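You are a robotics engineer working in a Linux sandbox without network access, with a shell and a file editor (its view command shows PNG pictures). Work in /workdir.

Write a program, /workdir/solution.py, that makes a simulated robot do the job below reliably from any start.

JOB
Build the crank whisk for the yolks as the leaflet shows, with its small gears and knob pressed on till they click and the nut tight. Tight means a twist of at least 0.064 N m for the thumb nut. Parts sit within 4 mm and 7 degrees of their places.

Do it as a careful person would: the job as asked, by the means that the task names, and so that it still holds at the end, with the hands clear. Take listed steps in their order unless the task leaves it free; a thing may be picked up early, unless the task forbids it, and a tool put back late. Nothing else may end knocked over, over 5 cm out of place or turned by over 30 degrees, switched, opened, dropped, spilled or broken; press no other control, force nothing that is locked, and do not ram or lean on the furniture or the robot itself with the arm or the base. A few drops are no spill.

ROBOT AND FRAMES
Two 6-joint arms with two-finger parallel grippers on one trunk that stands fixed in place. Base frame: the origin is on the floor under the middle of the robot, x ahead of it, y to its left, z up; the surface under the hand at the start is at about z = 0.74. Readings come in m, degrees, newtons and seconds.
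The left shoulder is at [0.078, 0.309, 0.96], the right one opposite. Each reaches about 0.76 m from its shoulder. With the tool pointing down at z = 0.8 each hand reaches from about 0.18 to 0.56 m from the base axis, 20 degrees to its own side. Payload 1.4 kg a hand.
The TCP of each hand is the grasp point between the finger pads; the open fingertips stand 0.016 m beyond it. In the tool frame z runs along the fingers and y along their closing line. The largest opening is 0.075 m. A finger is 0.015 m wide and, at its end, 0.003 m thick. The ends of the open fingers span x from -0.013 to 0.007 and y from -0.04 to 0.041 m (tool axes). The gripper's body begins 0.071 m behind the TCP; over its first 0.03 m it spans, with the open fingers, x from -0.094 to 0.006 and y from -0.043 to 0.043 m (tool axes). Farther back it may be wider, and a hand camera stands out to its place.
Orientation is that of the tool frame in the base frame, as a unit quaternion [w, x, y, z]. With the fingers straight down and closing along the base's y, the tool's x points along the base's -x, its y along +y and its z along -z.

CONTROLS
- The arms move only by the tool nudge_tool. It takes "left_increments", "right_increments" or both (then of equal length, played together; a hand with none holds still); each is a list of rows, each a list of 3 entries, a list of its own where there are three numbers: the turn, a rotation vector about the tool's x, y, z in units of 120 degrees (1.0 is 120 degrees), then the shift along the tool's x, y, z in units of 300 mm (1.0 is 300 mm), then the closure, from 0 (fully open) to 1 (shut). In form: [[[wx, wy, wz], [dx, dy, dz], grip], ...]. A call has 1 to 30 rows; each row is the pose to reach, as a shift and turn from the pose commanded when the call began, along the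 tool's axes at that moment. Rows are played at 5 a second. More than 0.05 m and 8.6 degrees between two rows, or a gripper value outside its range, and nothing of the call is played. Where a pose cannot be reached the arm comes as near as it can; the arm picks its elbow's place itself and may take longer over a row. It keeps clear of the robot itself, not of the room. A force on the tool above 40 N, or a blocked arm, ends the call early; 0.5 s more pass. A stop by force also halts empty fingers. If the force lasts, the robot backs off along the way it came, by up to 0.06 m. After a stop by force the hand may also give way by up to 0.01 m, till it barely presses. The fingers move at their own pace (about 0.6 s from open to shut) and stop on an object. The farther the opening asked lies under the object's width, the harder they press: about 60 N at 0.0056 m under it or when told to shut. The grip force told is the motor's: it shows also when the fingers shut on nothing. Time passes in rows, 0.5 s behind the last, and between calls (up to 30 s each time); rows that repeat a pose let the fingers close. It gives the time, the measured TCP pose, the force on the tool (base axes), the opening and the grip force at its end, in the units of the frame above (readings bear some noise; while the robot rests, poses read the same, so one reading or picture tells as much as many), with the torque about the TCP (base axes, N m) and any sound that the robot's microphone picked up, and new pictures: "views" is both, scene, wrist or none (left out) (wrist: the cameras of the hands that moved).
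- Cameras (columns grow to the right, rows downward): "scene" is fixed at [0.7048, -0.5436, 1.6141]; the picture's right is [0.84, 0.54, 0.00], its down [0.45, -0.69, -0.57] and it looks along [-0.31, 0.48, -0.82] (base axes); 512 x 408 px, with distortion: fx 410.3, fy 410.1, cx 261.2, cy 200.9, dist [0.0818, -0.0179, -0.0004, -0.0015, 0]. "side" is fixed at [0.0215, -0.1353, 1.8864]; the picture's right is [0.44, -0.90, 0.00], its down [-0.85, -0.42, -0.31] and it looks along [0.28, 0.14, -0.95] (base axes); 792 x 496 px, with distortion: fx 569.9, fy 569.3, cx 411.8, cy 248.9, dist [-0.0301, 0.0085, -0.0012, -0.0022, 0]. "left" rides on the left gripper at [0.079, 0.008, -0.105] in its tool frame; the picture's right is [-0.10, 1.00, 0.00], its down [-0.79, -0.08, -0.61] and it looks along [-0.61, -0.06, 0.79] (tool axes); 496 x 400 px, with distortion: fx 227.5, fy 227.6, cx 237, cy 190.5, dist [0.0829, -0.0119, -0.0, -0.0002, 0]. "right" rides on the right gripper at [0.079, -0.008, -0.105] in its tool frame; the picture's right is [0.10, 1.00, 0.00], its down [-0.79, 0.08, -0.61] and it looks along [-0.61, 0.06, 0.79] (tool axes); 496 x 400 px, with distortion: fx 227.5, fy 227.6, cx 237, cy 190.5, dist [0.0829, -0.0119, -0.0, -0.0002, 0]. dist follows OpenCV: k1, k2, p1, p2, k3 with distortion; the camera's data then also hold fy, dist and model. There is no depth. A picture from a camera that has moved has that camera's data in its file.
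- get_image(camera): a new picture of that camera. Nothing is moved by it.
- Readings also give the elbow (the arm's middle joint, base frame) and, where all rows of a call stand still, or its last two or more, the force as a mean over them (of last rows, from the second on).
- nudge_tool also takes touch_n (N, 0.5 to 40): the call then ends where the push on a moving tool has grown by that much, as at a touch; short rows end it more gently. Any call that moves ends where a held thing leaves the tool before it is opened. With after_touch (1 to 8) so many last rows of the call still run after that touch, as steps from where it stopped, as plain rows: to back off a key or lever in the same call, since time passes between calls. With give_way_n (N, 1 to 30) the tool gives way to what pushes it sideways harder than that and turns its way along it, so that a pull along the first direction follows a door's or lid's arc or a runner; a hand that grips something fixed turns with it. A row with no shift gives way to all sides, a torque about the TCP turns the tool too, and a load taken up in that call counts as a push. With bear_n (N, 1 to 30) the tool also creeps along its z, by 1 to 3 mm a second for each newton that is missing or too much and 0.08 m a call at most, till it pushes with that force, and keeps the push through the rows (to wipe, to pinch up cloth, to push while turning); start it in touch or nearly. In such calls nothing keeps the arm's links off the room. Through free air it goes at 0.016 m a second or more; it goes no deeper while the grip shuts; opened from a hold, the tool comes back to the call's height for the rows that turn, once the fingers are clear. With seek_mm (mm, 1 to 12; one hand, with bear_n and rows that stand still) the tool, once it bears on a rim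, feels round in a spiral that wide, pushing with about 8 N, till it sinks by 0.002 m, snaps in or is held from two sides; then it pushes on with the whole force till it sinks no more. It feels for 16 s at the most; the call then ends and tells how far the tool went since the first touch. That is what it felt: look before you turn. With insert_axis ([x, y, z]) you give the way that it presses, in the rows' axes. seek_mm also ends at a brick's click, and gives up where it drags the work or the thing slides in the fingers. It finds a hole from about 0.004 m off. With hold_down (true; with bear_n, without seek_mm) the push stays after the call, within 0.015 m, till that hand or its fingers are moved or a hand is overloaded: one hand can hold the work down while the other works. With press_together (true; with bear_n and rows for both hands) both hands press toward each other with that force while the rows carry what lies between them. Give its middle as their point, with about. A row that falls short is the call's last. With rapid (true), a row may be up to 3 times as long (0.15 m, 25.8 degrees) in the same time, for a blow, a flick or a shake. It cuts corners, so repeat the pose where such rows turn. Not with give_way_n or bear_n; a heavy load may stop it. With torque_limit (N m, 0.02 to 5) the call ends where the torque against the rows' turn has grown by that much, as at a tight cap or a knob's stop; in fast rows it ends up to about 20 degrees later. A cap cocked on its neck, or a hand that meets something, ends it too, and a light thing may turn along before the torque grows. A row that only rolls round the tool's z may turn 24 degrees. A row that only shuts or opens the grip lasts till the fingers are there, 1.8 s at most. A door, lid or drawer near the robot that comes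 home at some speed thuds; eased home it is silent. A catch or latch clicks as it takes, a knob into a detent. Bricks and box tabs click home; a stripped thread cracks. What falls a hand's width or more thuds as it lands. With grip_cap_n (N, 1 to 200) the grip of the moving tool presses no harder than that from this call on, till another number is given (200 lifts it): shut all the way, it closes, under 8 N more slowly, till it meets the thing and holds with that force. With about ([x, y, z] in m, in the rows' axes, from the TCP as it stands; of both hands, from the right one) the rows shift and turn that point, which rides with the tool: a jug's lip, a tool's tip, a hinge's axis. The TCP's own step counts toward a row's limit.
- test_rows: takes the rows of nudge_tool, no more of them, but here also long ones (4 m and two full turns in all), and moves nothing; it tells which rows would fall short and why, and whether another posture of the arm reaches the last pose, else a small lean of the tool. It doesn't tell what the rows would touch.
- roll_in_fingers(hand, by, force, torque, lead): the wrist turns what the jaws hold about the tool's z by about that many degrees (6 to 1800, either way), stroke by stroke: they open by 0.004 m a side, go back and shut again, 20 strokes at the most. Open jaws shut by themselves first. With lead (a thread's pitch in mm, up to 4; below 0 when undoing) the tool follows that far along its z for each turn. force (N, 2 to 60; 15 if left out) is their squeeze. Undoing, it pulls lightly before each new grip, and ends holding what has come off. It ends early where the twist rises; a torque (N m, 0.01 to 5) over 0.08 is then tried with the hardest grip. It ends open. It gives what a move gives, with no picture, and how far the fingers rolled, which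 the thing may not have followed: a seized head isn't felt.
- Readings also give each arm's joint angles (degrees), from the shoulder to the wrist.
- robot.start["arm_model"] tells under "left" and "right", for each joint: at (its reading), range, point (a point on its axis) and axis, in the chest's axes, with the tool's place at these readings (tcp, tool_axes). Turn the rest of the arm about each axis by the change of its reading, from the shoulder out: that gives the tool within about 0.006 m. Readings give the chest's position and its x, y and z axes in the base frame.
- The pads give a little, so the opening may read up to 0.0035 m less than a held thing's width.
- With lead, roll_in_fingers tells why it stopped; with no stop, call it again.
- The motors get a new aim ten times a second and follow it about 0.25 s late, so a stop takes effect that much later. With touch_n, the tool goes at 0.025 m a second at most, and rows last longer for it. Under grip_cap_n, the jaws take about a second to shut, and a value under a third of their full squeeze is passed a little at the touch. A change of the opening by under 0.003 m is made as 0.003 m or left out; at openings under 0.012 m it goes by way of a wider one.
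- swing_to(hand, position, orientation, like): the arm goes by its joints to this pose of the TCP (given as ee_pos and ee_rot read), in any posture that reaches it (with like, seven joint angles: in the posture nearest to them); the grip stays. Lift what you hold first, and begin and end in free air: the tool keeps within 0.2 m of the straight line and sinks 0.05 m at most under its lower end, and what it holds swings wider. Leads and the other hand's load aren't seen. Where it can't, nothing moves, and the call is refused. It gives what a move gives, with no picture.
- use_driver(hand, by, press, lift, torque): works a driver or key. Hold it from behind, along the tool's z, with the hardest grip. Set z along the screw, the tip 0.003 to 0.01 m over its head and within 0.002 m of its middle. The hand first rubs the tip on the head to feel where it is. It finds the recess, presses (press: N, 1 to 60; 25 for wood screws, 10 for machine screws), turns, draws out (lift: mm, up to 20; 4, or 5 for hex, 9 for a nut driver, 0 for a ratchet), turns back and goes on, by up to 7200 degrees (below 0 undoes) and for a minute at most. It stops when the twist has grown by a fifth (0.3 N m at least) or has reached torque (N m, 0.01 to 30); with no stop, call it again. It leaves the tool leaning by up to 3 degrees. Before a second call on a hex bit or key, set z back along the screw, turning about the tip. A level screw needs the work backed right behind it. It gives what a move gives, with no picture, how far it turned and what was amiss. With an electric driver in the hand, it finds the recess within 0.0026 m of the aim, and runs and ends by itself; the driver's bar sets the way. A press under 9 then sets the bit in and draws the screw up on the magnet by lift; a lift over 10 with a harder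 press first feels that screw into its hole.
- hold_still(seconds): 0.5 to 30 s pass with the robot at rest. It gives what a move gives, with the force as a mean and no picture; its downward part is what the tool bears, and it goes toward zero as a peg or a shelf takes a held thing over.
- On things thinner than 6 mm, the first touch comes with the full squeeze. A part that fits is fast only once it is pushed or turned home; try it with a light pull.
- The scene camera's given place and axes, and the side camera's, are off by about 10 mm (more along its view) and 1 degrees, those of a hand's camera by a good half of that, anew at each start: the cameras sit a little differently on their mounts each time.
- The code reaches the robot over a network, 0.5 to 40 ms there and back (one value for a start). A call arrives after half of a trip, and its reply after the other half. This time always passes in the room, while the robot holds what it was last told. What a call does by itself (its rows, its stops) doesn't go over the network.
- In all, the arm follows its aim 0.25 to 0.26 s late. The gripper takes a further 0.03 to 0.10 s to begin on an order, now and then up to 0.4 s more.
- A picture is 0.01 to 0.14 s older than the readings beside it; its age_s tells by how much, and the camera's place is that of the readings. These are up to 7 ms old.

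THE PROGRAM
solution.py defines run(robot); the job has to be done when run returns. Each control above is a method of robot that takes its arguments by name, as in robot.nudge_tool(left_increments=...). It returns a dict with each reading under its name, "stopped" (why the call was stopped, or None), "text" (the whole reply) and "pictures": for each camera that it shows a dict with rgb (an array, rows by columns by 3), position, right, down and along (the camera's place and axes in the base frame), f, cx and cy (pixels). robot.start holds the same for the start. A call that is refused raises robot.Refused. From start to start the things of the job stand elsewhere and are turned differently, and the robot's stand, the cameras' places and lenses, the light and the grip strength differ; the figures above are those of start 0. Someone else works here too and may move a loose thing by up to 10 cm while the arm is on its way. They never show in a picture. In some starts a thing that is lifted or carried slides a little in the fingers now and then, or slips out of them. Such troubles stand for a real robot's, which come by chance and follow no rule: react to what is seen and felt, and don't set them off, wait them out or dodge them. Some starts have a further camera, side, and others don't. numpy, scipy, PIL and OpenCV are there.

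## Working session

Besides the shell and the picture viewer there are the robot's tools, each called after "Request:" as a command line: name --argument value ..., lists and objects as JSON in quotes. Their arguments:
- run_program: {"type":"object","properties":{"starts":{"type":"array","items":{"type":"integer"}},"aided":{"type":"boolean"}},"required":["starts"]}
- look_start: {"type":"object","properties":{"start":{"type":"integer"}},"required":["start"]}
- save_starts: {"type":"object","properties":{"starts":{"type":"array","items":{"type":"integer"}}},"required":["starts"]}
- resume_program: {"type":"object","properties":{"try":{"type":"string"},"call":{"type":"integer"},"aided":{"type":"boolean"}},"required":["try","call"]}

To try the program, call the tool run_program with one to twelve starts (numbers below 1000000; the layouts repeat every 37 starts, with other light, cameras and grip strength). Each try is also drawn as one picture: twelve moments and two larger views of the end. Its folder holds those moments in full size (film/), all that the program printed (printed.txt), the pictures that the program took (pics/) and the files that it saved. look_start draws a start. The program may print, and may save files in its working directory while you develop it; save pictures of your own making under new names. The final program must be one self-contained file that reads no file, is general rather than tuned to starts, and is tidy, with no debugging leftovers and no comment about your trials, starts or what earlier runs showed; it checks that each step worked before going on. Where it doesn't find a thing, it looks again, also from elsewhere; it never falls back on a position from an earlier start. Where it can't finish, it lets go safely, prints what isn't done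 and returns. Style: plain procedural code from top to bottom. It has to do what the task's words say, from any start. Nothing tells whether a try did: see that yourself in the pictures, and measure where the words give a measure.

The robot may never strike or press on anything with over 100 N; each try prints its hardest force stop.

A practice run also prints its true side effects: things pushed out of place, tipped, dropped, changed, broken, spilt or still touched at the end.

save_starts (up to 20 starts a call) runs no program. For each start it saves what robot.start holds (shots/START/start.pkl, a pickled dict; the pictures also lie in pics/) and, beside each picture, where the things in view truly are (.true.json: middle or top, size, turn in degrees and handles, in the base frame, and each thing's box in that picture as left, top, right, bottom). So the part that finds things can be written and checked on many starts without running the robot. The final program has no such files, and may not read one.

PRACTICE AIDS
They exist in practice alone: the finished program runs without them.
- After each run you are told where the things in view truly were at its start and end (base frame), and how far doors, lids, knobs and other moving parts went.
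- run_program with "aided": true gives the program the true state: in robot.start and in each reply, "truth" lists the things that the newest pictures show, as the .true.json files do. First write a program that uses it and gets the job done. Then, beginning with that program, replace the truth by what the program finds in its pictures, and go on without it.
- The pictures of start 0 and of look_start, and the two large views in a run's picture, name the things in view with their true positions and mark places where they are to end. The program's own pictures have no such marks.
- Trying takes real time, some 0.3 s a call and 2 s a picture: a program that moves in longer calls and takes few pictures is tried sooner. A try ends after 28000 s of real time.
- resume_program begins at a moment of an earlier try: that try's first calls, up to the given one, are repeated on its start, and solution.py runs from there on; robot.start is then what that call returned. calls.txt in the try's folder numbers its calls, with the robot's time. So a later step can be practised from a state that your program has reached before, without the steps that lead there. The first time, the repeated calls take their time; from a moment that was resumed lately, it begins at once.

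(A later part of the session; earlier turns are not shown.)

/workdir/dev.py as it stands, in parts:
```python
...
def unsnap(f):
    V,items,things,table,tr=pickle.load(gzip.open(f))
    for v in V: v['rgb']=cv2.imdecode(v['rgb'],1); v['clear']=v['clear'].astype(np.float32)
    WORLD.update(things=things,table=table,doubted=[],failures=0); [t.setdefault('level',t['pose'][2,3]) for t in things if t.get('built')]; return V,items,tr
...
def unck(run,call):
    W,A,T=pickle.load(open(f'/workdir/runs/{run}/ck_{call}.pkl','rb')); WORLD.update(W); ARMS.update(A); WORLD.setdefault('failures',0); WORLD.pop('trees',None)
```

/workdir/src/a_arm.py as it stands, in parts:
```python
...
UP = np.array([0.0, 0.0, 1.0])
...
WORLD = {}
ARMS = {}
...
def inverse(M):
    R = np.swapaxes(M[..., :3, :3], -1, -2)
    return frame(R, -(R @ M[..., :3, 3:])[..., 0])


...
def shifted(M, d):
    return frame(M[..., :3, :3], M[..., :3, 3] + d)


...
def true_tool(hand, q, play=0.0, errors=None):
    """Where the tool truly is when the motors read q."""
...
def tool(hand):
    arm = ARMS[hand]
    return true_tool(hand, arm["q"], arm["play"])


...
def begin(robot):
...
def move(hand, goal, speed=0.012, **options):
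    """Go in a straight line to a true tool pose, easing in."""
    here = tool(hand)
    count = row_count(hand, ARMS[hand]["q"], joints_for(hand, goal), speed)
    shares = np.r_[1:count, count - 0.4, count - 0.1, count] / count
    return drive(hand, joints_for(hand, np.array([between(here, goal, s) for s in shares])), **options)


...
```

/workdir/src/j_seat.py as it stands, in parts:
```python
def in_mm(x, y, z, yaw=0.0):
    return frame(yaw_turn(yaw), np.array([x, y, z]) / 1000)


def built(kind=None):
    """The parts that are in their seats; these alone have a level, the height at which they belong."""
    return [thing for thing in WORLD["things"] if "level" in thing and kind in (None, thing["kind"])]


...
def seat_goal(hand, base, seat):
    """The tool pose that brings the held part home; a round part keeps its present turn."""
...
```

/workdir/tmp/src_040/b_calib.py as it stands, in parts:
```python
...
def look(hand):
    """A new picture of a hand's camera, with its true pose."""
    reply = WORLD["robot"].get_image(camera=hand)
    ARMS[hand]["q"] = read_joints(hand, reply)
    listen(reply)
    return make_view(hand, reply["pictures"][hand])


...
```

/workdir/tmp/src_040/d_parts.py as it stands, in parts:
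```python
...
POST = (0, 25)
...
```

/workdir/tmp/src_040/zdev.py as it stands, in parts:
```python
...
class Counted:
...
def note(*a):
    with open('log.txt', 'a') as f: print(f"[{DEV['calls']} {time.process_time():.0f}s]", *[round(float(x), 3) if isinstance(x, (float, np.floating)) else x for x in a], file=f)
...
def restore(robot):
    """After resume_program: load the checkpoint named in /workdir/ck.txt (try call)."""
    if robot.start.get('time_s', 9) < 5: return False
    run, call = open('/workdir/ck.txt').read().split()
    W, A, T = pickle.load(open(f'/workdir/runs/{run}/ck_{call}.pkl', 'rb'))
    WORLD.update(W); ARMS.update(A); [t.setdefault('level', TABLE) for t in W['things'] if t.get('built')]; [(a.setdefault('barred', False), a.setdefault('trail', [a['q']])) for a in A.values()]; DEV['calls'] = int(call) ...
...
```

```bash
cd /workdir; cut -c1-250 runs/044_start100/log.txt
```

```text
[1415 1s] restored 043_start100 1415
[1415 1s] begin err [-0.49 -0.73  1.05] q [ 49.26  54.18 -46.68 -41.01  -2.09   4.34] aim-q [-0.27  1.16 -1.88  0.22 -0.03  0.42] sag [-0.18  1.33 -1.68  0.29  0.11  0.25] F [1.1, 0.9, 0.2] [49.3, 54.3, 0.0, 43.1, 49.1, 92.1, -4.3]
[1417 1s] move err [ 0.03 -0.93 -0.55] q [ 49.47  54.81 -47.62 -40.34  -2.39   4.32] aim-q [-0.11  1.45 -1.48 -0.07  0.22  0.39] sag [-0.18  1.24 -1.51  0.07  0.23  0.26] F [-0.4, -1.1, -0.2] [49.5, 54.6, 0.0, 42.9, 49.4, 92.4, -4.3]
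[1419 1s] move err [-0.11  0.24  0.99] q [ 49.52  54.7  -47.65 -40.51  -2.26   4.4 ] aim-q [-0.17  0.79 -1.05 -0.39  0.47  0.31] sag [-0.21  1.21 -1.33 -0.07  0.29  0.22] F [-0.4, -0.9, -0.2] [49.5, 54.7, 0.0, 42.4, 49.5, 92.2, -4.4]
[1421 1s] move err [0.03 0.87 1.78] q [ 49.22  54.57 -47.5  -40.76  -1.9    4.32] aim-q [-0.27  0.87 -1.01 -0.27  0.16  0.04] sag [-0.2   1.23 -1.22 -0.08  0.16  0.19] F [-0.1, 0.3, -0.7] [49.2, 54.7, 0.0, 42.3, 49.4, 91.9, -4.3]
[1423 1s] move err [ 0.29 -0.41 -2.27] q [ 49.14  54.74 -47.04 -40.98  -1.98   4.26] aim-q [-0.19  1.41 -1.35 -0.07 -0.14  0.1 ] sag [-0.16  1.16 -1.33  0.02  0.08  0.21] F [0.5, -0.2, -0.4] [49.2, 54.8, 0.0, 42.8, 49.1, 92.1, -4.2]
[1425 1s] move err [ 0.41 -0.65 -0.37] q [ 49.37  54.58 -47.14 -40.84  -2.1    4.23] aim-q [-0.01  0.82 -1.61  0.13 -0.08  0.12] sag [-0.12  1.19 -1.4   0.04  0.06  0.22] F [0.6, 2.3, 0.3] [49.4, 54.8, 0.0, 42.6, 49.4, 92.2, -4.2]
[1427 1s] move err [ 0.31 -0.34 -0.46] q [ 49.5   54.88 -47.73 -40.42  -2.41   4.46] aim-q [-0.09  1.22 -1.07 -0.27  0.21  0.22] sag [-0.14  1.05 -1.16 -0.15  0.2   0.16] F [-0.7, -0.3, 0.7] [49.5, 54.8, 0.0, 42.4, 49.4, 92.3, -4.5]
[1428 1s] wait err [ 0.26 -0.39 -0.56] q [ 49.49  54.84 -47.64 -40.48  -2.4    4.47] aim-q [-0.08  1.26 -1.17 -0.21  0.2   0.22] sag [-0.14  1.05 -1.16 -0.15  0.2   0.16] F [-0.2, 0.0, 0.0] [49.5, 54.8, 0.0, 42.4, 49.4, 92.3, -4.5]
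[1429 1s] wait err [ 0.22 -0.34 -0.56] q [ 49.5   54.85 -47.65 -40.47  -2.41   4.45] aim-q [-0.1   1.26 -1.16 -0.22  0.21  0.23] sag [-0.14  1.05 -1.16 -0.15  0.2   0.16] F [0.6, 1.2, -0.3] [49.5, 54.8, 0.0, 42.4, 49.4, 92.3, -4.5]
[1430 1s] wait err [ 0.22 -0.34 -0.66] q [ 49.5   54.84 -47.61 -40.5   -2.41   4.45] aim-q [-0.1   1.26 -1.19 -0.19  0.21  0.23] sag [-0.14  1.05 -1.16 -0.15  0.2   0.16] F [0.1, -0.6, 0.2] [49.5, 54.8, 0.0, 42.4, 49.4, 92.3, -4.5]
[1432 1s] high err [-1.49 -0.48 -2.13] q [ 49.24  56.64 -57.51 -32.57  -1.93   4.31] aim-q [-0.24  2.74 -4.45  1.69  0.12  0.03] sag [-0.15  1.74 -2.74  0.73  0.1   0.16] F [-1.7, -1.0, -0.7] [49.2, 56.6, 0.0, 32.6, 57.3, 91.9, -4.3]
[1434 1s] high err [0.11 0.73 0.05] q [ 49.21  58.11 -60.81 -30.86  -1.99   4.25] aim-q [-0.22  1.95 -2.73  0.87 -0.19  0.09] sag [-0.15  1.69 -2.66  0.76  0.02  0.18] F [-0.9, -1.9, -0.9] [49.2, 57.9, 0.0, 29.5, 58.9, 92.1, -4.2]
[1436 1s] high err [-0.52 -0.4   1.64] q [ 49.25  57.68 -60.38 -30.81  -2.08   4.34] aim-q [-0.26  1.64 -2.86  0.85 -0.15  0.32] sag [-0.17  1.86 -2.81  0.77  0.    0.19] F [-0.4, -1.1, -0.9] [49.3, 57.5, 0.0, 30.1, 58.9, 92.1, -4.3]
[1438 1s] high err [ 0.52 -0.12 -2.57] q [ 49.3   59.06 -62.25 -29.84  -2.27   4.39] aim-q [-0.3   1.12 -1.36 -0.12  0.01  0.27] sag [-0.2   1.34 -2.01  0.28  0.07  0.16] F [0.2, 0.6, 0.7] [49.3, 58.9, 0.0, 28.1, 59.9, 92.2, -4.4]
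[1440 1s] high err [0.84 0.79 4.28] q [ 49.23  58.09 -61.59 -30.48  -2.2    4.19] aim-q [-0.2   0.87 -0.98 -0.22  0.25  0.14] sag [-0.16  1.3  -1.55  0.13  0.1   0.21] F [1.9, 1.6, 0.8] [49.2, 58.0, 0.0, 28.7, 59.3, 92.1, -4.2]
[1442 1s] high err [-0.09 -0.   -0.87] q [ 49.26  57.63 -59.7  -31.42  -2.13   4.19] aim-q [-0.23  1.29 -2.4   0.56  0.22  0.51] sag [-0.18  1.49 -2.02  0.44  0.1   0.3 ] F [-1.0, -0.5, 0.3] [49.3, 57.8, 0.0, 30.0, 58.8, 92.1, -4.2]
[1444 1s] high err [-0.4  -0.39 -3.1 ] q [ 49.25  57.63 -59.28 -31.58  -2.11   4.3 ] aim-q [-0.21  2.18 -3.54  1.29  0.2   0.48] sag [-0.17  1.68 -2.71  0.83  0.09  0.32] F [-1.2, -0.9, -0.4] [49.3, 57.4, 0.0, 31.2, 58.1, 92.1, -4.3]
[1446 1s] high err [ 0.58 -0.46 -0.55] q [ 49.33  58.59 -61.73 -30.11  -2.4    4.3 ] aim-q [-0.29  1.41 -1.78  0.21  0.22  0.51] sag [-0.21  1.39 -2.17  0.48  0.22  0.35] F [3.6, 3.7, 0.3] [49.3, 58.5, 0.0, 28.3, 59.9, 92.3, -4.3]
[1447 1s] wait err [ 0.07 -0.27 -0.93] q [ 49.23  58.49 -61.46 -30.24  -2.16   4.49] aim-q [-0.2   1.51 -2.05  0.34 -0.02  0.33] sag [-0.21  1.39 -2.17  0.48  0.22  0.35] F [0.1, 0.4, 0.4] [49.3, 58.6, 0.0, 28.3, 59.9, 92.3, -4.4]
[1448 1s] wait err [ 0.07 -0.27 -0.93] q [ 49.23  58.49 -61.46 -30.24  -2.16   4.49] aim-q [-0.2   1.51 -2.05  0.34 -0.02  0.33] sag [-0.21  1.39 -2.17  0.48  0.22  0.35] F [-0.1, -0.4, 0.4] [49.3, 58.6, 0.0, 28.3, 59.9, 92.3, -4.4]
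[1449 1s] wait err [ 0.26 -0.4  -1.07] q [ 49.25  59.12 -62.73 -29.43  -2.25   4.44] aim-q [-0.22  0.88 -0.79 -0.47  0.06  0.38] sag [-0.21  1.39 -2.17  0.48  0.22  0.35] F [0.9, 0.2, -0.1] [49.3, 58.6, 0.0, 28.3, 59.9, 92.3, -4.4]
[1455 2s] high, parked err [0.23 0.7  3.05] q [ 49.23  58.6  -62.43 -29.82  -2.01   4.35] aim-q [-0.19  0.41 -0.3  -0.68  0.21  0.18] sag [-0.2   1.1  -1.29 -0.01  0.15  0.33] F [-0.8, -1.6, -0.9] [49.2, 58.6, 0.0, 27.6, 60.2, 91.9, -4.3]
[1457 2s] high, parked err [ 0.02 -0.11 -0.66] q [ 49.29  57.3  -59.06 -31.84  -2.15   4.32] aim-q [-0.26  1.42 -2.78  0.85  0.04  0.17] sag [-0.23  1.45 -2.08  0.51  0.16  0.31] F [-1.2, -0.3, -0.6] [49.3, 57.6, 0.0, 30.4, 58.5, 92.1, -4.4]
[1459 2s] high, parked err [ 0.36  0.33 -1.06] q [ 49.28  60.04 -64.55 -28.45  -2.16   4.22] aim-q [-0.24 -0.27  1.66 -1.76  0.05  0.26] sag [-0.22  0.44 -0.14 -0.66  0.17  0.35] F [1.6, 3.0, 1.0] [49.3, 60.0, 0.0, 25.5, 61.5, 92.1, -4.3]
[1461 2s] high, parked err [-0.92 -0.83 -2.4 ] q [ 49.27  57.6  -59.43 -31.3   -2.08   4.26] aim-q [-0.24  0.46 -1.27 -0.35  0.24  0.57] sag [-0.22  0.64 -0.75 -0.41  0.14  0.4 ] F [0.6, 0.0, 0.3] [49.3, 57.7, 0.0, 30.4, 58.8, 92.1, -4.3]
[1463 2s] sweep -40 err [-1.7  -1.34  4.41] q [ 49.28  45.47 -39.73 -38.97  -2.13   4.27] aim-q [-0.19  0.32 -0.18 -0.51  0.17  0.12] sag [0. 0. 0. 0. 0. 0.] F [1.2, 2.1, 0.5] [49.3, 45.4, 0.0, 50.5, 50.8, 92.1, -4.3]
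[1464 2s]    wait err [-1.73 -1.4   4.31] q [ 49.29  45.44 -39.65 -39.01  -2.13   4.27] aim-q [-0.2   0.34 -0.25 -0.47  0.18  0.13] sag [0. 0. 0. 0. 0. 0.] F [0.9, 1.3, 0.8] [49.3, 45.3, 0.0, 50.5, 50.8, 92.1, -4.3]
[1466 2s] sweep -30 err [-2.76 -2.6   2.79] q [ 49.4   40.39 -29.41 -43.84  -2.14   4.26] aim-q [-0.3   0.4  -0.49 -0.64  0.18  0.14] sag [0. 0. 0. 0. 0. 0.] F [1.4, 2.4, 0.2] [49.4, 40.3, 0.0, 60.7, 46.1, 92.1, -4.3]
[1467 2s]    wait err [-2.76 -2.6   2.79] q [ 49.4   40.39 -29.41 -43.84  -2.14   4.26] aim-q [-0.3   0.4  -0.49 -0.64  0.18  0.14] sag [0. 0. 0. 0. 0. 0.] F [1.2, 0.6, 0.7] [49.4, 40.3, 0.0, 60.7, 46.1, 92.1, -4.3]
[1469 2s] sweep -20 err [-3.73 -0.91  2.88] q [ 49.42  35.59 -19.81 -48.63  -2.15   4.24] aim-q [-0.33  0.2  -0.09 -0.84  0.19  0.15] sag [0. 0. 0. 0. 0. 0.] F [1.2, 1.2, -0.3] [49.4, 35.6, 0.0, 70.1, 41.4, 92.1, -4.2]
[1470 2s]    wait err [-3.73 -0.91  2.88] q [ 49.42  35.59 -19.81 -48.63  -2.15   4.24] aim-q [-0.33  0.2  -0.09 -0.84  0.19  0.15] sag [0. 0. 0. 0. 0. 0.] F [1.6, 0.6, 0.3] [49.4, 35.6, 0.0, 70.1, 41.4, 92.2, -4.2]
[1472 2s] sweep -30 err [-3.86 -1.49  2.89] q [ 49.4   40.29 -29.23 -44.04  -2.21   4.17] aim-q [-0.29  1.19 -0.91 -0.18  0.25  0.19] sag [0. 0. 0. 0. 0. 0.] F [-0.7, -1.9, -1.7] [49.4, 40.3, 0.0, 60.8, 45.9, 92.1, -4.2]
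[1473 2s]    wait err [-3.86 -1.49  2.89] q [ 49.4   40.29 -29.23 -44.04  -2.21   4.17] aim-q [-0.29  1.19 -0.91 -0.18  0.25  0.19] sag [0. 0. 0. 0. 0. 0.] F [-0.1, -2.1, -0.7] [49.4, 40.3, 0.0, 60.8, 45.9, 92.1, -4.2]
[1475 2s] sweep -40 err [-3.71 -1.48  1.88] q [ 49.37  45.2  -38.78 -39.4   -2.2    4.2 ] aim-q [-0.27  1.28 -1.37  0.18  0.22  0.23] sag [0. 0. 0. 0. 0. 0.] F [-1.6, -0.6, -0.6] [49.4, 45.2, 0.0, 51.2, 50.6, 92.1, -4.2]
[1476 2s]    wait err [-3.71 -1.48  1.88] q [ 49.37  45.2  -38.78 -39.4   -2.2    4.2 ] aim-q [-0.27  1.28 -1.37  0.18  0.22  0.23] sag [0. 0. 0. 0. 0. 0.] F [-1.6, -1.1, -1.3] [49.4, 45.2, 0.0, 51.2, 50.6, 92.1, -4.2]
[1478 2s] sweep -45 err [-4.   -1.8   2.19] q [ 49.37  47.46 -43.4  -37.05  -2.2    4.2 ] aim-q [-0.26  1.52 -1.75  0.33  0.24  0.22] sag [0. 0. 0. 0. 0. 0.] F [-2.3, -1.4, -0.6] [49.4, 47.5, 0.0, 46.4, 53.1, 92.1, -4.2]
[1479 2s]    wait err [-3.9  -1.7   2.29] q [ 49.37  47.53 -43.53 -36.97  -2.2    4.2 ] aim-q [-0.26  1.45 -1.61  0.26  0.24  0.22] sag [0. 0. 0. 0. 0. 0.] F [-1.0, -2.2, -0.1] [49.4, 47.5, 0.0, 46.4, 53.1, 92.1, -4.2]
[1481 2s] sweep -50 err [-3.89 -1.98  2.28] q [ 49.37  50.14 -48.78 -34.17  -2.27   4.16] aim-q [-0.27  1.34 -1.37 -0.05  0.3   0.27] sag [0. 0. 0. 0. 0. 0.] F [-2.0, -0.1, -1.0] [49.3, 49.9, 0.0, 41.7, 55.5, 92.1, -4.2]
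[1482 2s]    wait err [-3.81 -1.88  2.31] q [ 49.35  49.92 -48.33 -34.55  -2.2    4.16] aim-q [-0.25  1.56 -1.82  0.33  0.23  0.27] sag [0. 0. 0. 0. 0. 0.] F [-0.8, -1.3, -0.6] [49.3, 49.9, 0.0, 41.7, 55.5, 92.1, -4.2]
[1484 2s] sweep -55 err [-3.59 -1.64  1.75] q [ 49.43  52.32 -52.95 -32.33  -2.2    4.24] aim-q [-0.34  1.66 -2.19  0.61  0.23  0.18] sag [0. 0. 0. 0. 0. 0.] F [-4.6, -4.7, -2.1] [49.4, 52.4, 0.0, 36.8, 57.8, 92.2, -4.2]
[1485 2s]    wait err [-3.42 -1.37  2.05] q [ 49.36  52.52 -53.4  -32.09  -2.16   4.3 ] aim-q [-0.26  1.46 -1.75  0.37  0.19  0.12] sag [0. 0. 0. 0. 0. 0.] F [-1.2, -1.5, -1.4] [49.4, 52.4, 0.0, 36.8, 57.8, 92.1, -4.2]
[1487 2s] sweep -60 err [-4.1  -1.96  2.02] q [ 49.35  54.51 -57.42 -29.96  -2.11   4.3 ] aim-q [-0.25  1.97 -2.73  0.74  0.15  0.12] sag [0. 0. 0. 0. 0. 0.] F [-0.7, -0.9, -0.2] [49.4, 54.5, 0.0, 32.6, 60.1, 92.1, -4.2]
[1488 2s]    wait err [-4.   -1.96  2.02] q [ 49.34  54.55 -57.5  -29.92  -2.11   4.31] aim-q [-0.24  1.93 -2.65  0.7   0.14  0.11] sag [0. 0. 0. 0. 0. 0.] F [-0.5, -1.3, -1.0] [49.4, 54.5, 0.0, 32.6, 60.1, 92.1, -4.2]
[1490 2s] sweep -63 err [-3.4  -1.52  2.44] q [ 49.38  56.14 -60.69 -28.41  -2.17   4.29] aim-q [-0.29  1.84 -2.45  0.69  0.21  0.13] sag [0. 0. 0. 0. 0. 0.] F [-3.0, -4.2, -3.0] [49.3, 56.3, 0.0, 28.9, 61.9, 92.1, -4.2]
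[1491 2s]    wait err [-3.37 -1.46  2.84] q [ 49.37  56.29 -61.08 -28.17  -2.17   4.29] aim-q [-0.28  1.69 -2.06  0.45  0.21  0.13] sag [0. 0. 0. 0. 0. 0.] F [-0.3, -0.7, -0.4] [49.3, 56.3, 0.0, 28.9, 61.9, 92.1, -4.2]
[1493 2s] sweep -66 err [-3.9  -1.87  3.02] q [ 49.37  57.43 -63.45 -26.85  -2.12   4.28] aim-q [-0.27  2.05 -2.69  0.63  0.16  0.14] sag [0. 0. 0. 0. 0. 0.] F [-0.3, -0.2, -1.0] [49.4, 57.5, 0.0, 26.3, 63.3, 92.1, -4.2]
[1494 2s]    wait err [-3.9  -1.87  3.02] q [ 49.37  57.43 -63.45 -26.85  -2.12   4.28] aim-q [-0.27  2.05 -2.69  0.63  0.16  0.14] sag [0. 0. 0. 0. 0. 0.] F [-0.1, -1.4, 0.0] [49.4, 57.5, 0.0, 26.3, 63.3, 92.1, -4.2]
[1496 2s] sweep -69 err [-3.4  -1.56  2.95] q [ 49.38  58.59 -65.68 -25.89  -2.2    4.19] aim-q [-0.28  2.39 -3.46  1.17  0.23  0.22] sag [0. 0. 0. 0. 0. 0.] F [1.2, 1.0, 1.2] [49.4, 58.7, 0.0, 24.0, 64.3, 92.1, -4.2]
[1497 2s]    wait err [-3.49 -1.67  2.85] q [ 49.38  58.4  -65.28 -26.1   -2.2    4.19] aim-q [-0.28  2.58 -3.86  1.38  0.23  0.22] sag [0. 0. 0. 0. 0. 0.] F [1.2, 0.9, -0.1] [49.4, 58.7, 0.0, 24.0, 64.3, 92.1, -4.2]
[1499 2s] sweep -63 err [-3.24 -1.01  7.76] q [ 49.34  55.2  -59.83 -29.13  -2.14   4.17] aim-q [-0.25  2.08 -3.07  1.15  0.18  0.25] sag [0. 0. 0. 0. 0. 0.] F [-2.6, -4.0, -1.2] [49.3, 55.0, 0.0, 30.5, 60.7, 92.1, -4.2]
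[1500 2s]    wait err [-3.09 -0.89  8.49] q [ 49.31  54.95 -59.46 -29.43  -2.05   4.23] aim-q [-0.22  2.33 -3.45  1.45  0.09  0.19] sag [0. 0. 0. 0. 0. 0.] F [-3.4, -4.7, -1.5] [49.3, 55.0, 0.0, 30.4, 60.7, 92.1, -4.2]
[1502 2s] sweep -55 err [-2.58 -1.48  1.42] q [ 49.31  52.82 -53.83 -31.9   -2.28   4.23] aim-q [-0.22  0.46 -1.08 -0.08  0.06  0.18] sag [0. 0. 0. 0. 0. 0.] F [1.0, 0.7, -0.2] [49.3, 52.8, 0.0, 36.2, 58.0, 92.3, -4.2]
[1503 2s]    wait err [-2.58 -1.48  1.52] q [ 49.31  52.83 -53.88 -31.86  -2.28   4.23] aim-q [-0.22  0.45 -1.03 -0.11  0.06  0.18] sag [0. 0. 0. 0. 0. 0.] F [-0.7, -0.4, -0.4] [49.3, 52.8, 0.0, 36.2, 58.0, 92.3, -4.2]
[1505 2s] sweep -45 err [-2.46 -2.41  3.31] q [ 49.21  47.61 -43.87 -36.8   -2.2    4.2 ] aim-q [-0.11  0.67 -1.03 -0.18  0.22  0.22] sag [0. 0. 0. 0. 0. 0.] F [3.4, 4.7, 0.9] [49.2, 47.6, 0.0, 46.2, 53.2, 92.2, -4.2]
[1506 2s]    wait err [-2.54 -2.55  3.11] q [ 49.32  47.51 -43.64 -36.95  -2.21   4.26] aim-q [-0.22  0.78 -1.26 -0.03  0.23  0.16] sag [0. 0. 0. 0. 0. 0.] F [0.7, 0.8, 0.1] [49.3, 47.6, 0.0, 46.3, 53.1, 92.2, -4.2]
[1508 2s] sweep -35 err [-1.89 -2.05  3.2 ] q [ 49.28  42.76 -34.13 -41.83  -2.26   4.21] aim-q [-0.19  0.52 -0.77 -0.15  0.3   0.22] sag [0. 0. 0. 0. 0. 0.] F [3.7, 3.9, 1.3] [49.3, 42.9, 0.0, 55.6, 48.4, 92.2, -4.3]
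[1509 2s]    wait err [-2.22 -2.26  3.19] q [ 49.35  42.79 -34.23 -41.65  -2.22   4.23] aim-q [-0.26  0.49 -0.68 -0.33  0.27  0.19] sag [0. 0. 0. 0. 0. 0.] F [0.9, 1.6, 0.6] [49.3, 42.8, 0.0, 55.7, 48.4, 92.2, -4.2]
```

```bash
cd /workdir && grep -n "def look" -A22 src/b_calib.py; grep -n "def fit_mount" -A22 src/b_calib.py; cat > t90.py <<'EOF'
from dev import *
unck('043_start100',1415); T0=tool('right'); H=ARMS['right']['hold']
for n in (1405,1425,1539,1549,1661,1752,1762,1874):
    V,items,tr=unsnap(f'runs/043_start100/s{n}_seatnut.pgz')
    v=V[0]; print(n,v['hand'],np.degrees(v['q']) if 'q' in v else v.keys(), np.degrees(v.get('play',0)))
    T=true_tool('right',v['q'],v['play']); print('   tool-T0',1000*(T-T0)[:3,3],'nut in tool',1000*(inverse(T)@items[0][1])[:3,3],1000*H[:3,3], 'lid', 1000*items[1][1][:3,3])
EOF
python t90.py
```

```text
81:def look(hand):
82-    """A new picture of a hand's camera, with its true pose."""
83-    reply = WORLD["robot"].get_image(camera=hand)
84-    ARMS[hand]["q"] = read_joints(hand, reply)
85-    listen(reply)
86-    return make_view(hand, reply["pictures"][hand])
87-
88-
89-def fit_mount(hand, views):
90-    """Find how the camera sits on its hand from the outline of the open fingers."""
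91-    views = [v for v in views if v["hand"] == hand and v["gap"] > 0.07]
92-    grey = np.percentile([v["rgb"].mean(-1) for v in views], 65, axis=0).astype(np.float32)
93-    points, tangents, sides = [], [], []
94-    for side in (-1, 1):
95-        corners = FINGER_OUTLINE * (1, side, 1) + (0, side * 0.0375, 0)
96-        for a, b, count in zip(corners, corners[1:], (16, 12, 1, 3, 8, 8)):
97-            for share in 0.1 + 0.8 * (np.arange(count) + 0.5) / count:
98-                points.append(a + (b - a) * share), tangents.append(unit(b - a)), sides.append([side])
99-    points, tangents = np.array(points), np.array(tangents)
100-
101-    def pixels(mount, at=points):
102-        return project(dict(lens=views[0]["lens"], camera=camera_mount(hand, np.r_[np.zeros(12), mount])), at)
103-
89:def fit_mount(hand, views):
90-    """Find how the camera sits on its hand from the outline of the open fingers."""
91-    views = [v for v in views if v["hand"] == hand and v["gap"] > 0.07]
92-    grey = np.percentile([v["rgb"].mean(-1) for v in views], 65, axis=0).astype(np.float32)
93-    points, tangents, sides = [], [], []
94-    for side in (-1, 1):
95-        corners = FINGER_OUTLINE * (1, side, 1) + (0, side * 0.0375, 0)
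96-        for a, b, count in zip(corners, corners[1:], (16, 12, 1, 3, 8, 8)):
97-            for share in 0.1 + 0.8 * (np.arange(count) + 0.5) / count:
98-                points.append(a + (b - a) * share), tangents.append(unit(b - a)), sides.append([side])
99-    points, tangents = np.array(points), np.array(tangents)
100-
101-    def pixels(mount, at=points):
102-        return project(dict(lens=views[0]["lens"], camera=camera_mount(hand, np.r_[np.zeros(12), mount])), at)
103-
104-    mount = start = ARMS[hand]["errors"][12:18]
105-    prior = np.diag(np.array([2e-3] * 3 + [0.01] * 3) ** -2.0)
106-    for reach in (9, 6, 4, 3, 2, 2):
107-        spots = pixels(mount)
108-        along = unit(pixels(mount, points + 1e-4 * tangents) - spots)
109-        normals = np.c_[-along[:, 1], along[:, 0]] * sides
110-        offsets = np.arange(-reach - 2, reach + 2.01, 0.1)
111-        rise = gaussian_filter1d(sample(grey, spots[:, None] + normals[:, None] * offsets[:, None]), 7, 1, order=1)
1405 right [ 49.89  53.84 -47.69 -40.29  -2.8    4.37] [-0.12  0.    0.    0.    0.   -0.04]
   tool-T0 [-1.52  2.36  8.38] nut in tool [ 9.25  0.71 15.26] [ 9.25  0.71 15.26] lid [439.88 168.75 818.03]
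1425 right [ 49.21  56.79 -50.96 -39.27  -1.84   4.18] [0.12 0.   0.   0.   0.   0.03]
   tool-T0 [ 3.14  4.79 -2.76] nut in tool [ 9.77  0.53 15.33] [ 9.25  0.71 15.26] lid [439.63 168.3  818.  ]
1539 right [ 49.37  56.24 -49.01 -41.04  -1.9    4.28] [ 0.    0.    0.    0.    0.   -0.01]
   tool-T0 [ 3.41  5.55 -6.19] nut in tool [ 9.38  0.67 15.12] [ 9.25  0.71 15.26] lid [439.47 168.55 818.01]
1549 right [ 49.39  55.34 -48.14 -41.26  -2.32   4.36] [ 0.06  0.    0.    0.    0.   -0.04]
   tool-T0 [ 2.86  4.22 -2.12] nut in tool [10.06 -0.03 14.9 ] [ 9.25  0.71 15.26] lid [439.5  167.86 817.99]
1661 right [ 49.47  54.84 -46.17 -43.44  -2.15   4.8 ] [-0.05  0.    0.    0.    0.   -0.02]
   tool-T0 [ 4.3   5.62 -5.39] nut in tool [ 9.77  0.06 15.58] [ 9.25  0.71 15.26] lid [440.03 168.78 818.  ]
1752 right [ 49.53  68.55 -76.24 -23.01  -2.67   4.12] [0.12 0.   0.   0.   0.   0.03]
   tool-T0 [1.78 4.87 1.86] nut in tool [10.03 -0.51 17.12] [ 9.25  0.71 15.26] lid [439.57 168.54 817.95]
1762 right [ 49.64  61.48 -60.02 -31.28  -2.92   4.19] [0.06 0.   0.   0.   0.   0.04]
   tool-T0 [-1.6   0.47 -8.46] nut in tool [ 9.57 -0.26 17.33] [ 9.25  0.71 15.26] lid [438.85 169.01 817.99]
1874 right [ 49.53  57.47 -51.81 -36.57  -2.31   4.06] [-0.11  0.    0.    0.    0.   -0.02]
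   tool-T0 [-2.05 -1.58 -8.95] nut in tool [ 8.6   0.39 17.79] [ 9.25  0.71 15.26] lid [438.41 168.06 818.01]
```

```bash
cd /workdir && cat > src/exp15.py <<'EOF'
def run(robot):
    robot = Counted(robot)
    begin(robot); restore(robot)
    h='right'; arm=ARMS[h]; lid=built('lid')[0]; seat=in_mm(*POST,73.5)
    goal=shifted(seat_goal(h,lid,seat),UP*0.0105)
    def show(tag,g):
        r=WORLD['reply']
        note(tag,'err',1000*(tool(h)-g)[:3,3],'q',np.degrees(arm['q']),'aim-q',np.degrees(arm['aim']-arm['q']),'sag',np.degrees(arm['sag']),'F',r[h+'_force'], r[h+'_joint angles'])
    show('begin',goal)
    for k in range(4):
        move(h,goal); show('move',goal)
    for k in range(2):
        look(h); show('look',goal)
    for k in range(14):
        move(h,goal); show('move',goal)
        look(h); show('   look',goal)
EOF
./build.sh src/zdev.py src/exp15.py; ls runs/043_start100/ | grep -v '^s[0-9]' | head -40; ls runs/043_start100/pics | wc -l
```

```text
3019 solution.py
calls.txt
ck_1004.pkl
ck_1047.pkl
ck_1117.pkl
ck_1239.pkl
ck_1283.pkl
ck_1326.pkl
ck_1370.pkl
ck_1415.pkl
ck_1742.pkl
ck_1896.pkl
ck_293.pkl
ck_401.pkl
ck_465.pkl
ck_652.pkl
ck_704.pkl
ck_749.pkl
ck_803.pkl
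ck_842.pkl
ck_886.pkl
ck_929.pkl
film
film.png
log.txt
mass.txt
pics
printed.txt
solution.py
survey.pkl
600
```

Request:
resume_program --try "043_start100" --call 1415 --aided true

```text
start 100: the program ran to its end; ended at 1856 s after 52 calls; force stops 0; side effects: whisk nut is still touched; picture: runs/045_start100/film.png
truly, at the start (base frame, m): beating bowl middle [0.534, 0.166, 0.784], turned -95.0 degrees; wire beater middle [0.484, 0.321, 0.765], turned -172.0 degrees; wire beater middle [0.705, 0.216, 0.756], turned 58.0 degrees; gear lid middle [0.614, 0.487, 0.789], turned -29.0 degrees; drive gear middle [0.65, -0.233, 0.776], turned -176.0 degrees; gear cover middle [0.625, -0.106, 0.767], turned -88.0 degrees; crank arm middle [0.466, 0.002, 0.757], turned 83.0 degrees; small gear middle [0.457, -0.247, 0.758], turned -18.0 degrees; small gear middle [0.347, 0.059, 0.748], turned 110.0 degrees; thumb nut middle [0.596, -0.327, 0.747], turned -98.0 degrees; crank knob middle [0.327, -0.184, 0.752], turned -46.0 degrees; gear board middle [0.518, -0.15, 0.745], turned -90.0 degrees; beater board middle [0.497, 0.432, 0.753], turned -92.0 degrees
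truly, at the end (base frame, m): beating bowl middle [0.436, 0.159, 0.784], turned -176.0 degrees; wire beater middle [0.414, 0.174, 0.796], turned 114.0 degrees; wire beater middle [0.456, 0.177, 0.796], turned -11.0 degrees; gear lid middle [0.463, 0.162, 0.857], turned -176.0 degrees; drive gear middle [0.438, 0.135, 0.859], turned -137.0 degrees; gear cover middle [0.437, 0.162, 0.85], turned -176.0 degrees; crank arm middle [0.422, 0.156, 0.879], turned 128.0 degrees; small gear middle [0.457, 0.177, 0.842], turned -20.0 degrees; small gear middle [0.415, 0.175, 0.842], turned -65.0 degrees; thumb nut middle [0.44, 0.139, 0.906], turned -38.0 degrees; crank knob middle [0.327, -0.184, 0.752], turned -46.0 degrees; beater board middle [0.497, 0.432, 0.753], turned -92.0 degrees; gear board middle [0.518, -0.15, 0.745], turned -90.0 degrees; whisk leaflet middle [0.841, 0.101, 0.873], turned -90.0 degrees
```

```bash
cd /workdir; cut -c1-250 runs/045_start100/log.txt
```

```text
[1415 1s] restored 043_start100 1415
[1415 1s] begin err [-0.49 -0.73  1.05] q [ 49.26  54.18 -46.68 -41.01  -2.09   4.34] aim-q [-0.27  1.16 -1.88  0.22 -0.03  0.42] sag [-0.18  1.33 -1.68  0.29  0.11  0.25] F [1.1, 0.9, 0.2] [49.3, 54.3, 0.0, 43.1, 49.1, 92.1, -4.3]
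[1417 1s] move err [ 0.11 -0.56 -0.72] q [ 49.48  54.5  -46.9  -41.    -2.3    4.56] aim-q [-0.13  1.76 -2.2   0.58  0.13  0.16] sag [-0.19  1.39 -1.87  0.4   0.19  0.14] F [-3.1, -4.3, -1.2] [49.5, 54.4, 0.0, 43.2, 48.9, 92.4, -4.5]
[1419 1s] move err [-0.03  0.11 -2.12] q [ 49.48  54.91 -47.43 -40.73  -2.2    4.25] aim-q [-0.13  1.4  -1.86  0.41  0.35  0.03] sag [-0.19  1.24 -1.79  0.37  0.21  0.15] F [0.9, 0.6, 0.6] [49.5, 55.0, 0.0, 42.4, 49.4, 92.2, -4.3]
[1421 1s] move err [0.11 0.46 0.25] q [ 49.53  55.11 -48.33 -40.07  -2.34   4.35] aim-q [-0.18  0.35 -0.66 -0.53  0.5   0.28] sag [-0.22  0.99 -1.27  0.01  0.29  0.15] F [-0.7, -0.5, -0.2] [49.5, 55.1, 0.0, 41.8, 49.9, 92.2, -4.3]
[1423 1s] move err [0.59 1.04 1.4 ] q [ 49.29  55.01 -48.28 -40.29  -2.24   4.36] aim-q [-0.33  0.21 -0.18 -0.67  0.5   0.26] sag [-0.24  0.79 -0.77 -0.24  0.33  0.14] F [0.3, 2.0, -0.7] [49.3, 54.9, 0.0, 41.9, 49.7, 92.2, -4.4]
[1424 1s] look err [ 3.15  4.78 -0.08] q [ 49.3   57.12 -51.92 -38.76  -2.12   4.3 ] aim-q [-0.34 -1.9   3.47 -2.2   0.37  0.32] sag [-0.24  0.79 -0.77 -0.24  0.33  0.14] F [0.3, 2.0, -0.7] [49.3, 54.9, 0.0, 41.9, 49.7, 92.2, -4.4]
[1425 1s] look err [ 3.15  4.78 -0.08] q [ 49.3   57.12 -51.92 -38.76  -2.12   4.3 ] aim-q [-0.34 -1.9   3.47 -2.2   0.37  0.32] sag [-0.24  0.79 -0.77 -0.24  0.33  0.14] F [0.3, 2.0, -0.7] [49.3, 54.9, 0.0, 41.9, 49.7, 92.2, -4.4]
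[1427 1s] move err [ 0.13 -0.66 -0.89] q [ 49.18  54.59 -47.07 -40.86  -2.11   4.37] aim-q [-0.25  0.43 -0.89 -0.35  0.17  0.23] sag [-0.21  0.81 -0.88 -0.2   0.32  0.12] F [0.5, 2.0, -0.2] [49.2, 54.6, 0.0, 43.0, 49.0, 92.1, -4.4]
[1428 1s]    look err [ 2.92  3.04 -2.71] q [ 49.2   56.6  -50.41 -39.55  -2.06   4.36] aim-q [-0.27 -1.58  2.46 -1.66  0.11  0.24] sag [-0.21  0.81 -0.88 -0.2   0.32  0.12] F [0.5, 2.0, -0.2] [49.2, 54.6, 0.0, 43.0, 49.0, 92.1, -4.4]
[1430 1s] move err [ 0.1  -0.38 -0.37] q [ 49.39  54.43 -46.82 -41.09  -2.13   4.32] aim-q [-0.09  0.61 -1.24 -0.07  0.17  0.28] sag [-0.19  0.9  -1.11 -0.04  0.31  0.14] F [1.0, 2.1, 0.8] [49.4, 54.5, 0.0, 43.0, 49.0, 92.2, -4.3]
[1431 1s]    look err [ 2.87  3.16 -2.04] q [ 49.41  56.52 -50.39 -39.57  -2.1    4.32] aim-q [-0.1  -1.49  2.33 -1.6   0.14  0.28] sag [-0.19  0.9  -1.11 -0.04  0.31  0.14] F [1.0, 2.1, 0.8] [49.4, 54.5, 0.0, 43.0, 49.0, 92.2, -4.3]
[1433 1s] move err [ 0.05 -0.3  -0.17] q [ 49.44  54.45 -46.91 -41.03  -2.16   4.29] aim-q [-0.09  0.68 -1.38  0.01  0.18  0.3 ] sag [-0.17  0.99 -1.29  0.08  0.32  0.16] F [0.6, 1.0, 0.5] [49.4, 54.5, 0.0, 43.0, 49.1, 92.2, -4.3]
[1434 1s]    look err [ 2.88  3.28 -1.8 ] q [ 49.45  56.55 -50.5  -39.51  -2.1    4.31] aim-q [-0.1  -1.42  2.21 -1.51  0.13  0.28] sag [-0.17  0.99 -1.29  0.08  0.32  0.16] F [0.6, 1.0, 0.5] [49.4, 54.5, 0.0, 43.0, 49.1, 92.2, -4.3]
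[1436 1s] move err [0.38 0.24 1.72] q [ 49.43  54.77 -47.93 -40.36  -2.13   4.35] aim-q [-0.08  0.44 -0.54 -0.53  0.19 -0.04] sag [-0.16  0.91 -0.97 -0.14  0.32  0.12] F [0.5, 1.3, -0.1] [49.4, 54.6, 0.0, 42.5, 49.4, 92.2, -4.3]
[1437 1s]    look err [2.89 3.78 0.11] q [ 49.46  56.6  -50.97 -39.22  -2.11   4.28] aim-q [-0.11 -1.39  2.5  -1.67  0.16  0.02] sag [-0.16  0.91 -0.97 -0.14  0.32  0.12] F [0.5, 1.3, -0.1] [49.4, 54.6, 0.0, 42.5, 49.4, 92.2, -4.3]
[1439 1s] move err [0.07 0.68 1.85] q [ 49.42  54.58 -47.54 -40.7   -2.07   4.34] aim-q [-0.08  0.56 -0.61 -0.41  0.12 -0.03] sag [-0.15  0.93 -0.84 -0.18  0.29  0.1 ] F [1.6, 1.2, -0.2] [49.4, 54.5, 0.0, 42.6, 49.2, 92.2, -4.3]
[1440 1s]    look err [2.6  4.3  0.27] q [ 49.47  56.56 -50.9  -39.32  -2.11   4.28] aim-q [-0.13 -1.42  2.76 -1.79  0.16  0.03] sag [-0.15  0.93 -0.84 -0.18  0.29  0.1 ] F [1.6, 1.2, -0.2] [49.4, 54.5, 0.0, 42.6, 49.2, 92.2, -4.3]
[1442 1s] move err [-0.78 -0.56 -1.39] q [ 49.26  54.29 -46.38 -41.27  -2.15   4.35] aim-q [-0.24  0.87 -1.64  0.12  0.17  0.2 ] sag [-0.16  1.09 -1.28  0.06  0.3   0.08] F [1.6, 1.4, 0.7] [49.3, 54.1, 0.0, 43.9, 48.6, 92.1, -4.3]
[1443 1s]    look err [ 1.78  3.04 -2.94] q [ 49.27  56.18 -49.57 -40.    -2.04   4.34] aim-q [-0.25 -1.03  1.55 -1.15  0.07  0.22] sag [-0.16  1.09 -1.28  0.06  0.3   0.08] F [1.6, 1.4, 0.7] [49.3, 54.1, 0.0, 43.9, 48.6, 92.1, -4.3]
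[1445 1s] move err [-0.46 -0.19 -0.39] q [ 49.28  54.37 -46.72 -41.11  -2.2    4.35] aim-q [-0.26  0.95 -1.74  0.2   0.22  0.2 ] sag [-0.17  1.22 -1.56  0.22  0.33  0.07] F [-0.7, -1.0, -0.6] [49.3, 54.3, 0.0, 43.4, 48.8, 92.1, -4.4]
[1446 1s]    look err [ 2.09  3.44 -1.94] q [ 49.28  56.3  -49.99 -39.79  -2.06   4.32] aim-q [-0.26 -0.98  1.52 -1.12  0.09  0.23] sag [-0.17  1.22 -1.56  0.22  0.33  0.07] F [-0.7, -1.0, -0.6] [49.3, 54.3, 0.0, 43.4, 48.8, 92.1, -4.4]
[1448 1s] move err [1.06 1.21 4.08] q [ 49.25  54.37 -47.49 -40.98  -2.2    4.34] aim-q [-0.24  1.07 -1.25  0.24  0.25  0.2 ] sag [-0.17  1.34 -1.45  0.32  0.36  0.07] F [0.5, 0.4, 0.1] [49.2, 54.5, 0.0, 42.3, 49.2, 92.1, -4.4]
[1449 1s]    look err [3.78 4.97 2.77] q [ 49.24  56.67 -51.54 -39.15  -2.03   4.34] aim-q [-0.23 -1.23  2.79 -1.6   0.08  0.21] sag [-0.17  1.34 -1.45  0.32  0.36  0.07] F [0.5, 0.4, 0.1] [49.2, 54.5, 0.0, 42.3, 49.2, 92.1, -4.4]
[1451 1s] move err [0.49 0.92 2.75] q [ 49.22  54.85 -48.27 -40.24  -2.     4.36] aim-q [-0.21  0.71 -0.37 -0.41  0.09  0.19] sag [-0.16  1.22 -0.96  0.05  0.29  0.07] F [-1.7, -0.8, -0.6] [49.2, 54.7, 0.0, 42.0, 49.6, 92.0, -4.4]
[1452 1s]    look err [3.04 4.35 1.12] q [ 49.22  56.79 -51.53 -38.92  -1.92   4.3 ] aim-q [-0.21 -1.23  2.89 -1.72  0.01  0.24] sag [-0.16  1.22 -0.96  0.05  0.29  0.07] F [-1.7, -0.8, -0.6] [49.2, 54.7, 0.0, 42.0, 49.6, 92.0, -4.4]
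[1454 1s] move err [-0.37 -0.68 -1.07] q [ 49.17  54.49 -46.84 -40.94  -1.95   4.38] aim-q [-0.16  0.96 -1.3   0.03 -0.04  0.14] sag [-0.13  1.28 -1.18  0.13  0.19  0.04] F [3.4, 3.4, 0.7] [49.2, 54.5, 0.0, 43.1, 49.1, 91.9, -4.4]
[1455 1s]    look err [ 2.39  3.03 -2.72] q [ 49.18  56.58 -50.41 -39.45  -1.88   4.33] aim-q [-0.17 -1.14  2.27 -1.46 -0.11  0.2 ] sag [-0.13  1.28 -1.18  0.13  0.19  0.04] F [3.4, 3.4, 0.7] [49.2, 54.5, 0.0, 43.1, 49.1, 91.9, -4.4]
[1457 1s] move err [-0.06 -0.37 -0.51] q [ 49.46  54.64 -47.24 -40.74  -2.23   4.28] aim-q [-0.06  0.88 -1.12 -0.1   0.14  0.21] sag [-0.13  1.28 -1.2   0.11  0.23  0.06] F [-0.7, 0.8, 0.2] [49.5, 54.6, 0.0, 42.8, 49.3, 92.2, -4.3]
[1458 1s]    look err [ 2.74  3.4  -2.29] q [ 49.47  56.78 -50.86 -39.24  -2.12   4.27] aim-q [-0.06 -1.27  2.5  -1.6   0.03  0.22] sag [-0.13  1.28 -1.2   0.11  0.23  0.06] F [-0.7, 0.8, 0.2] [49.5, 54.6, 0.0, 42.8, 49.3, 92.2, -4.3]
[1460 1s] move err [-0.49 -0.05 -0.51] q [ 49.52  54.62 -47.21 -40.75  -2.26   4.24] aim-q [-0.11  0.88 -1.17 -0.11  0.21  0.3 ] sag [-0.15  1.27 -1.23  0.09  0.29  0.11] F [0.3, -1.2, -1.5] [49.5, 54.6, 0.0, 42.8, 49.3, 92.2, -4.3]
[1461 1s]    look err [ 2.22  3.79 -2.29] q [ 49.53  56.75 -50.8  -39.27  -2.13   4.27] aim-q [-0.13 -1.24  2.43 -1.59  0.08  0.27] sag [-0.15  1.27 -1.23  0.09  0.29  0.11] F [0.3, -1.2, -1.5] [49.5, 54.6, 0.0, 42.8, 49.3, 92.2, -4.3]
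[1463 1s] move err [0.21 0.13 0.4 ] q [ 49.24  54.73 -47.59 -40.6   -2.15   4.48] aim-q [-0.22  0.77 -0.82 -0.28  0.17  0.1 ] sag [-0.15  1.21 -1.07 -0.    0.3   0.04] F [-0.1, -0.5, 0.4] [49.3, 54.7, 0.0, 42.5, 49.4, 92.2, -4.5]
[1464 1s]    look err [ 2.72  3.84 -1.03] q [ 49.27  56.76 -51.06 -39.15  -2.08   4.46] aim-q [-0.26 -1.26  2.65 -1.73  0.11  0.12] sag [-0.15  1.21 -1.07 -0.    0.3   0.04] F [-0.1, -0.5, 0.4] [49.3, 54.7, 0.0, 42.5, 49.4, 92.2, -4.5]
[1466 1s] move err [-0.52 -0.48 -2.1 ] q [ 49.24  54.6  -46.85 -40.97  -2.18   4.06] aim-q [-0.21  0.84 -1.41  0.    0.2   0.14] sag [-0.15  1.22 -1.29  0.09  0.31  0.15] F [1.3, 1.3, 1.3] [49.2, 54.5, 0.0, 43.4, 48.9, 92.1, -4.1]
[1467 1s]    look err [ 2.14  3.32 -3.53] q [ 49.26  56.57 -50.19 -39.65  -2.06   4.08] aim-q [-0.23 -1.12  1.94 -1.32  0.08  0.12] sag [-0.15  1.22 -1.29  0.09  0.31  0.15] F [1.3, 1.3, 1.3] [49.2, 54.5, 0.0, 43.4, 48.9, 92.1, -4.1]
```

Request:
save_starts --starts '[100,104,79]'

```text
shots/100: start.pkl, pics/000_scene.true.json, pics/000_right.true.json, pics/000_left.true.json, pics/000_side.true.json
shots/104: start.pkl, pics/000_scene.true.json, pics/000_right.true.json, pics/000_left.true.json, pics/000_side.true.json
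shots/79: start.pkl, pics/000_scene.true.json, pics/000_right.true.json, pics/000_left.true.json, pics/000_side.true.json
```

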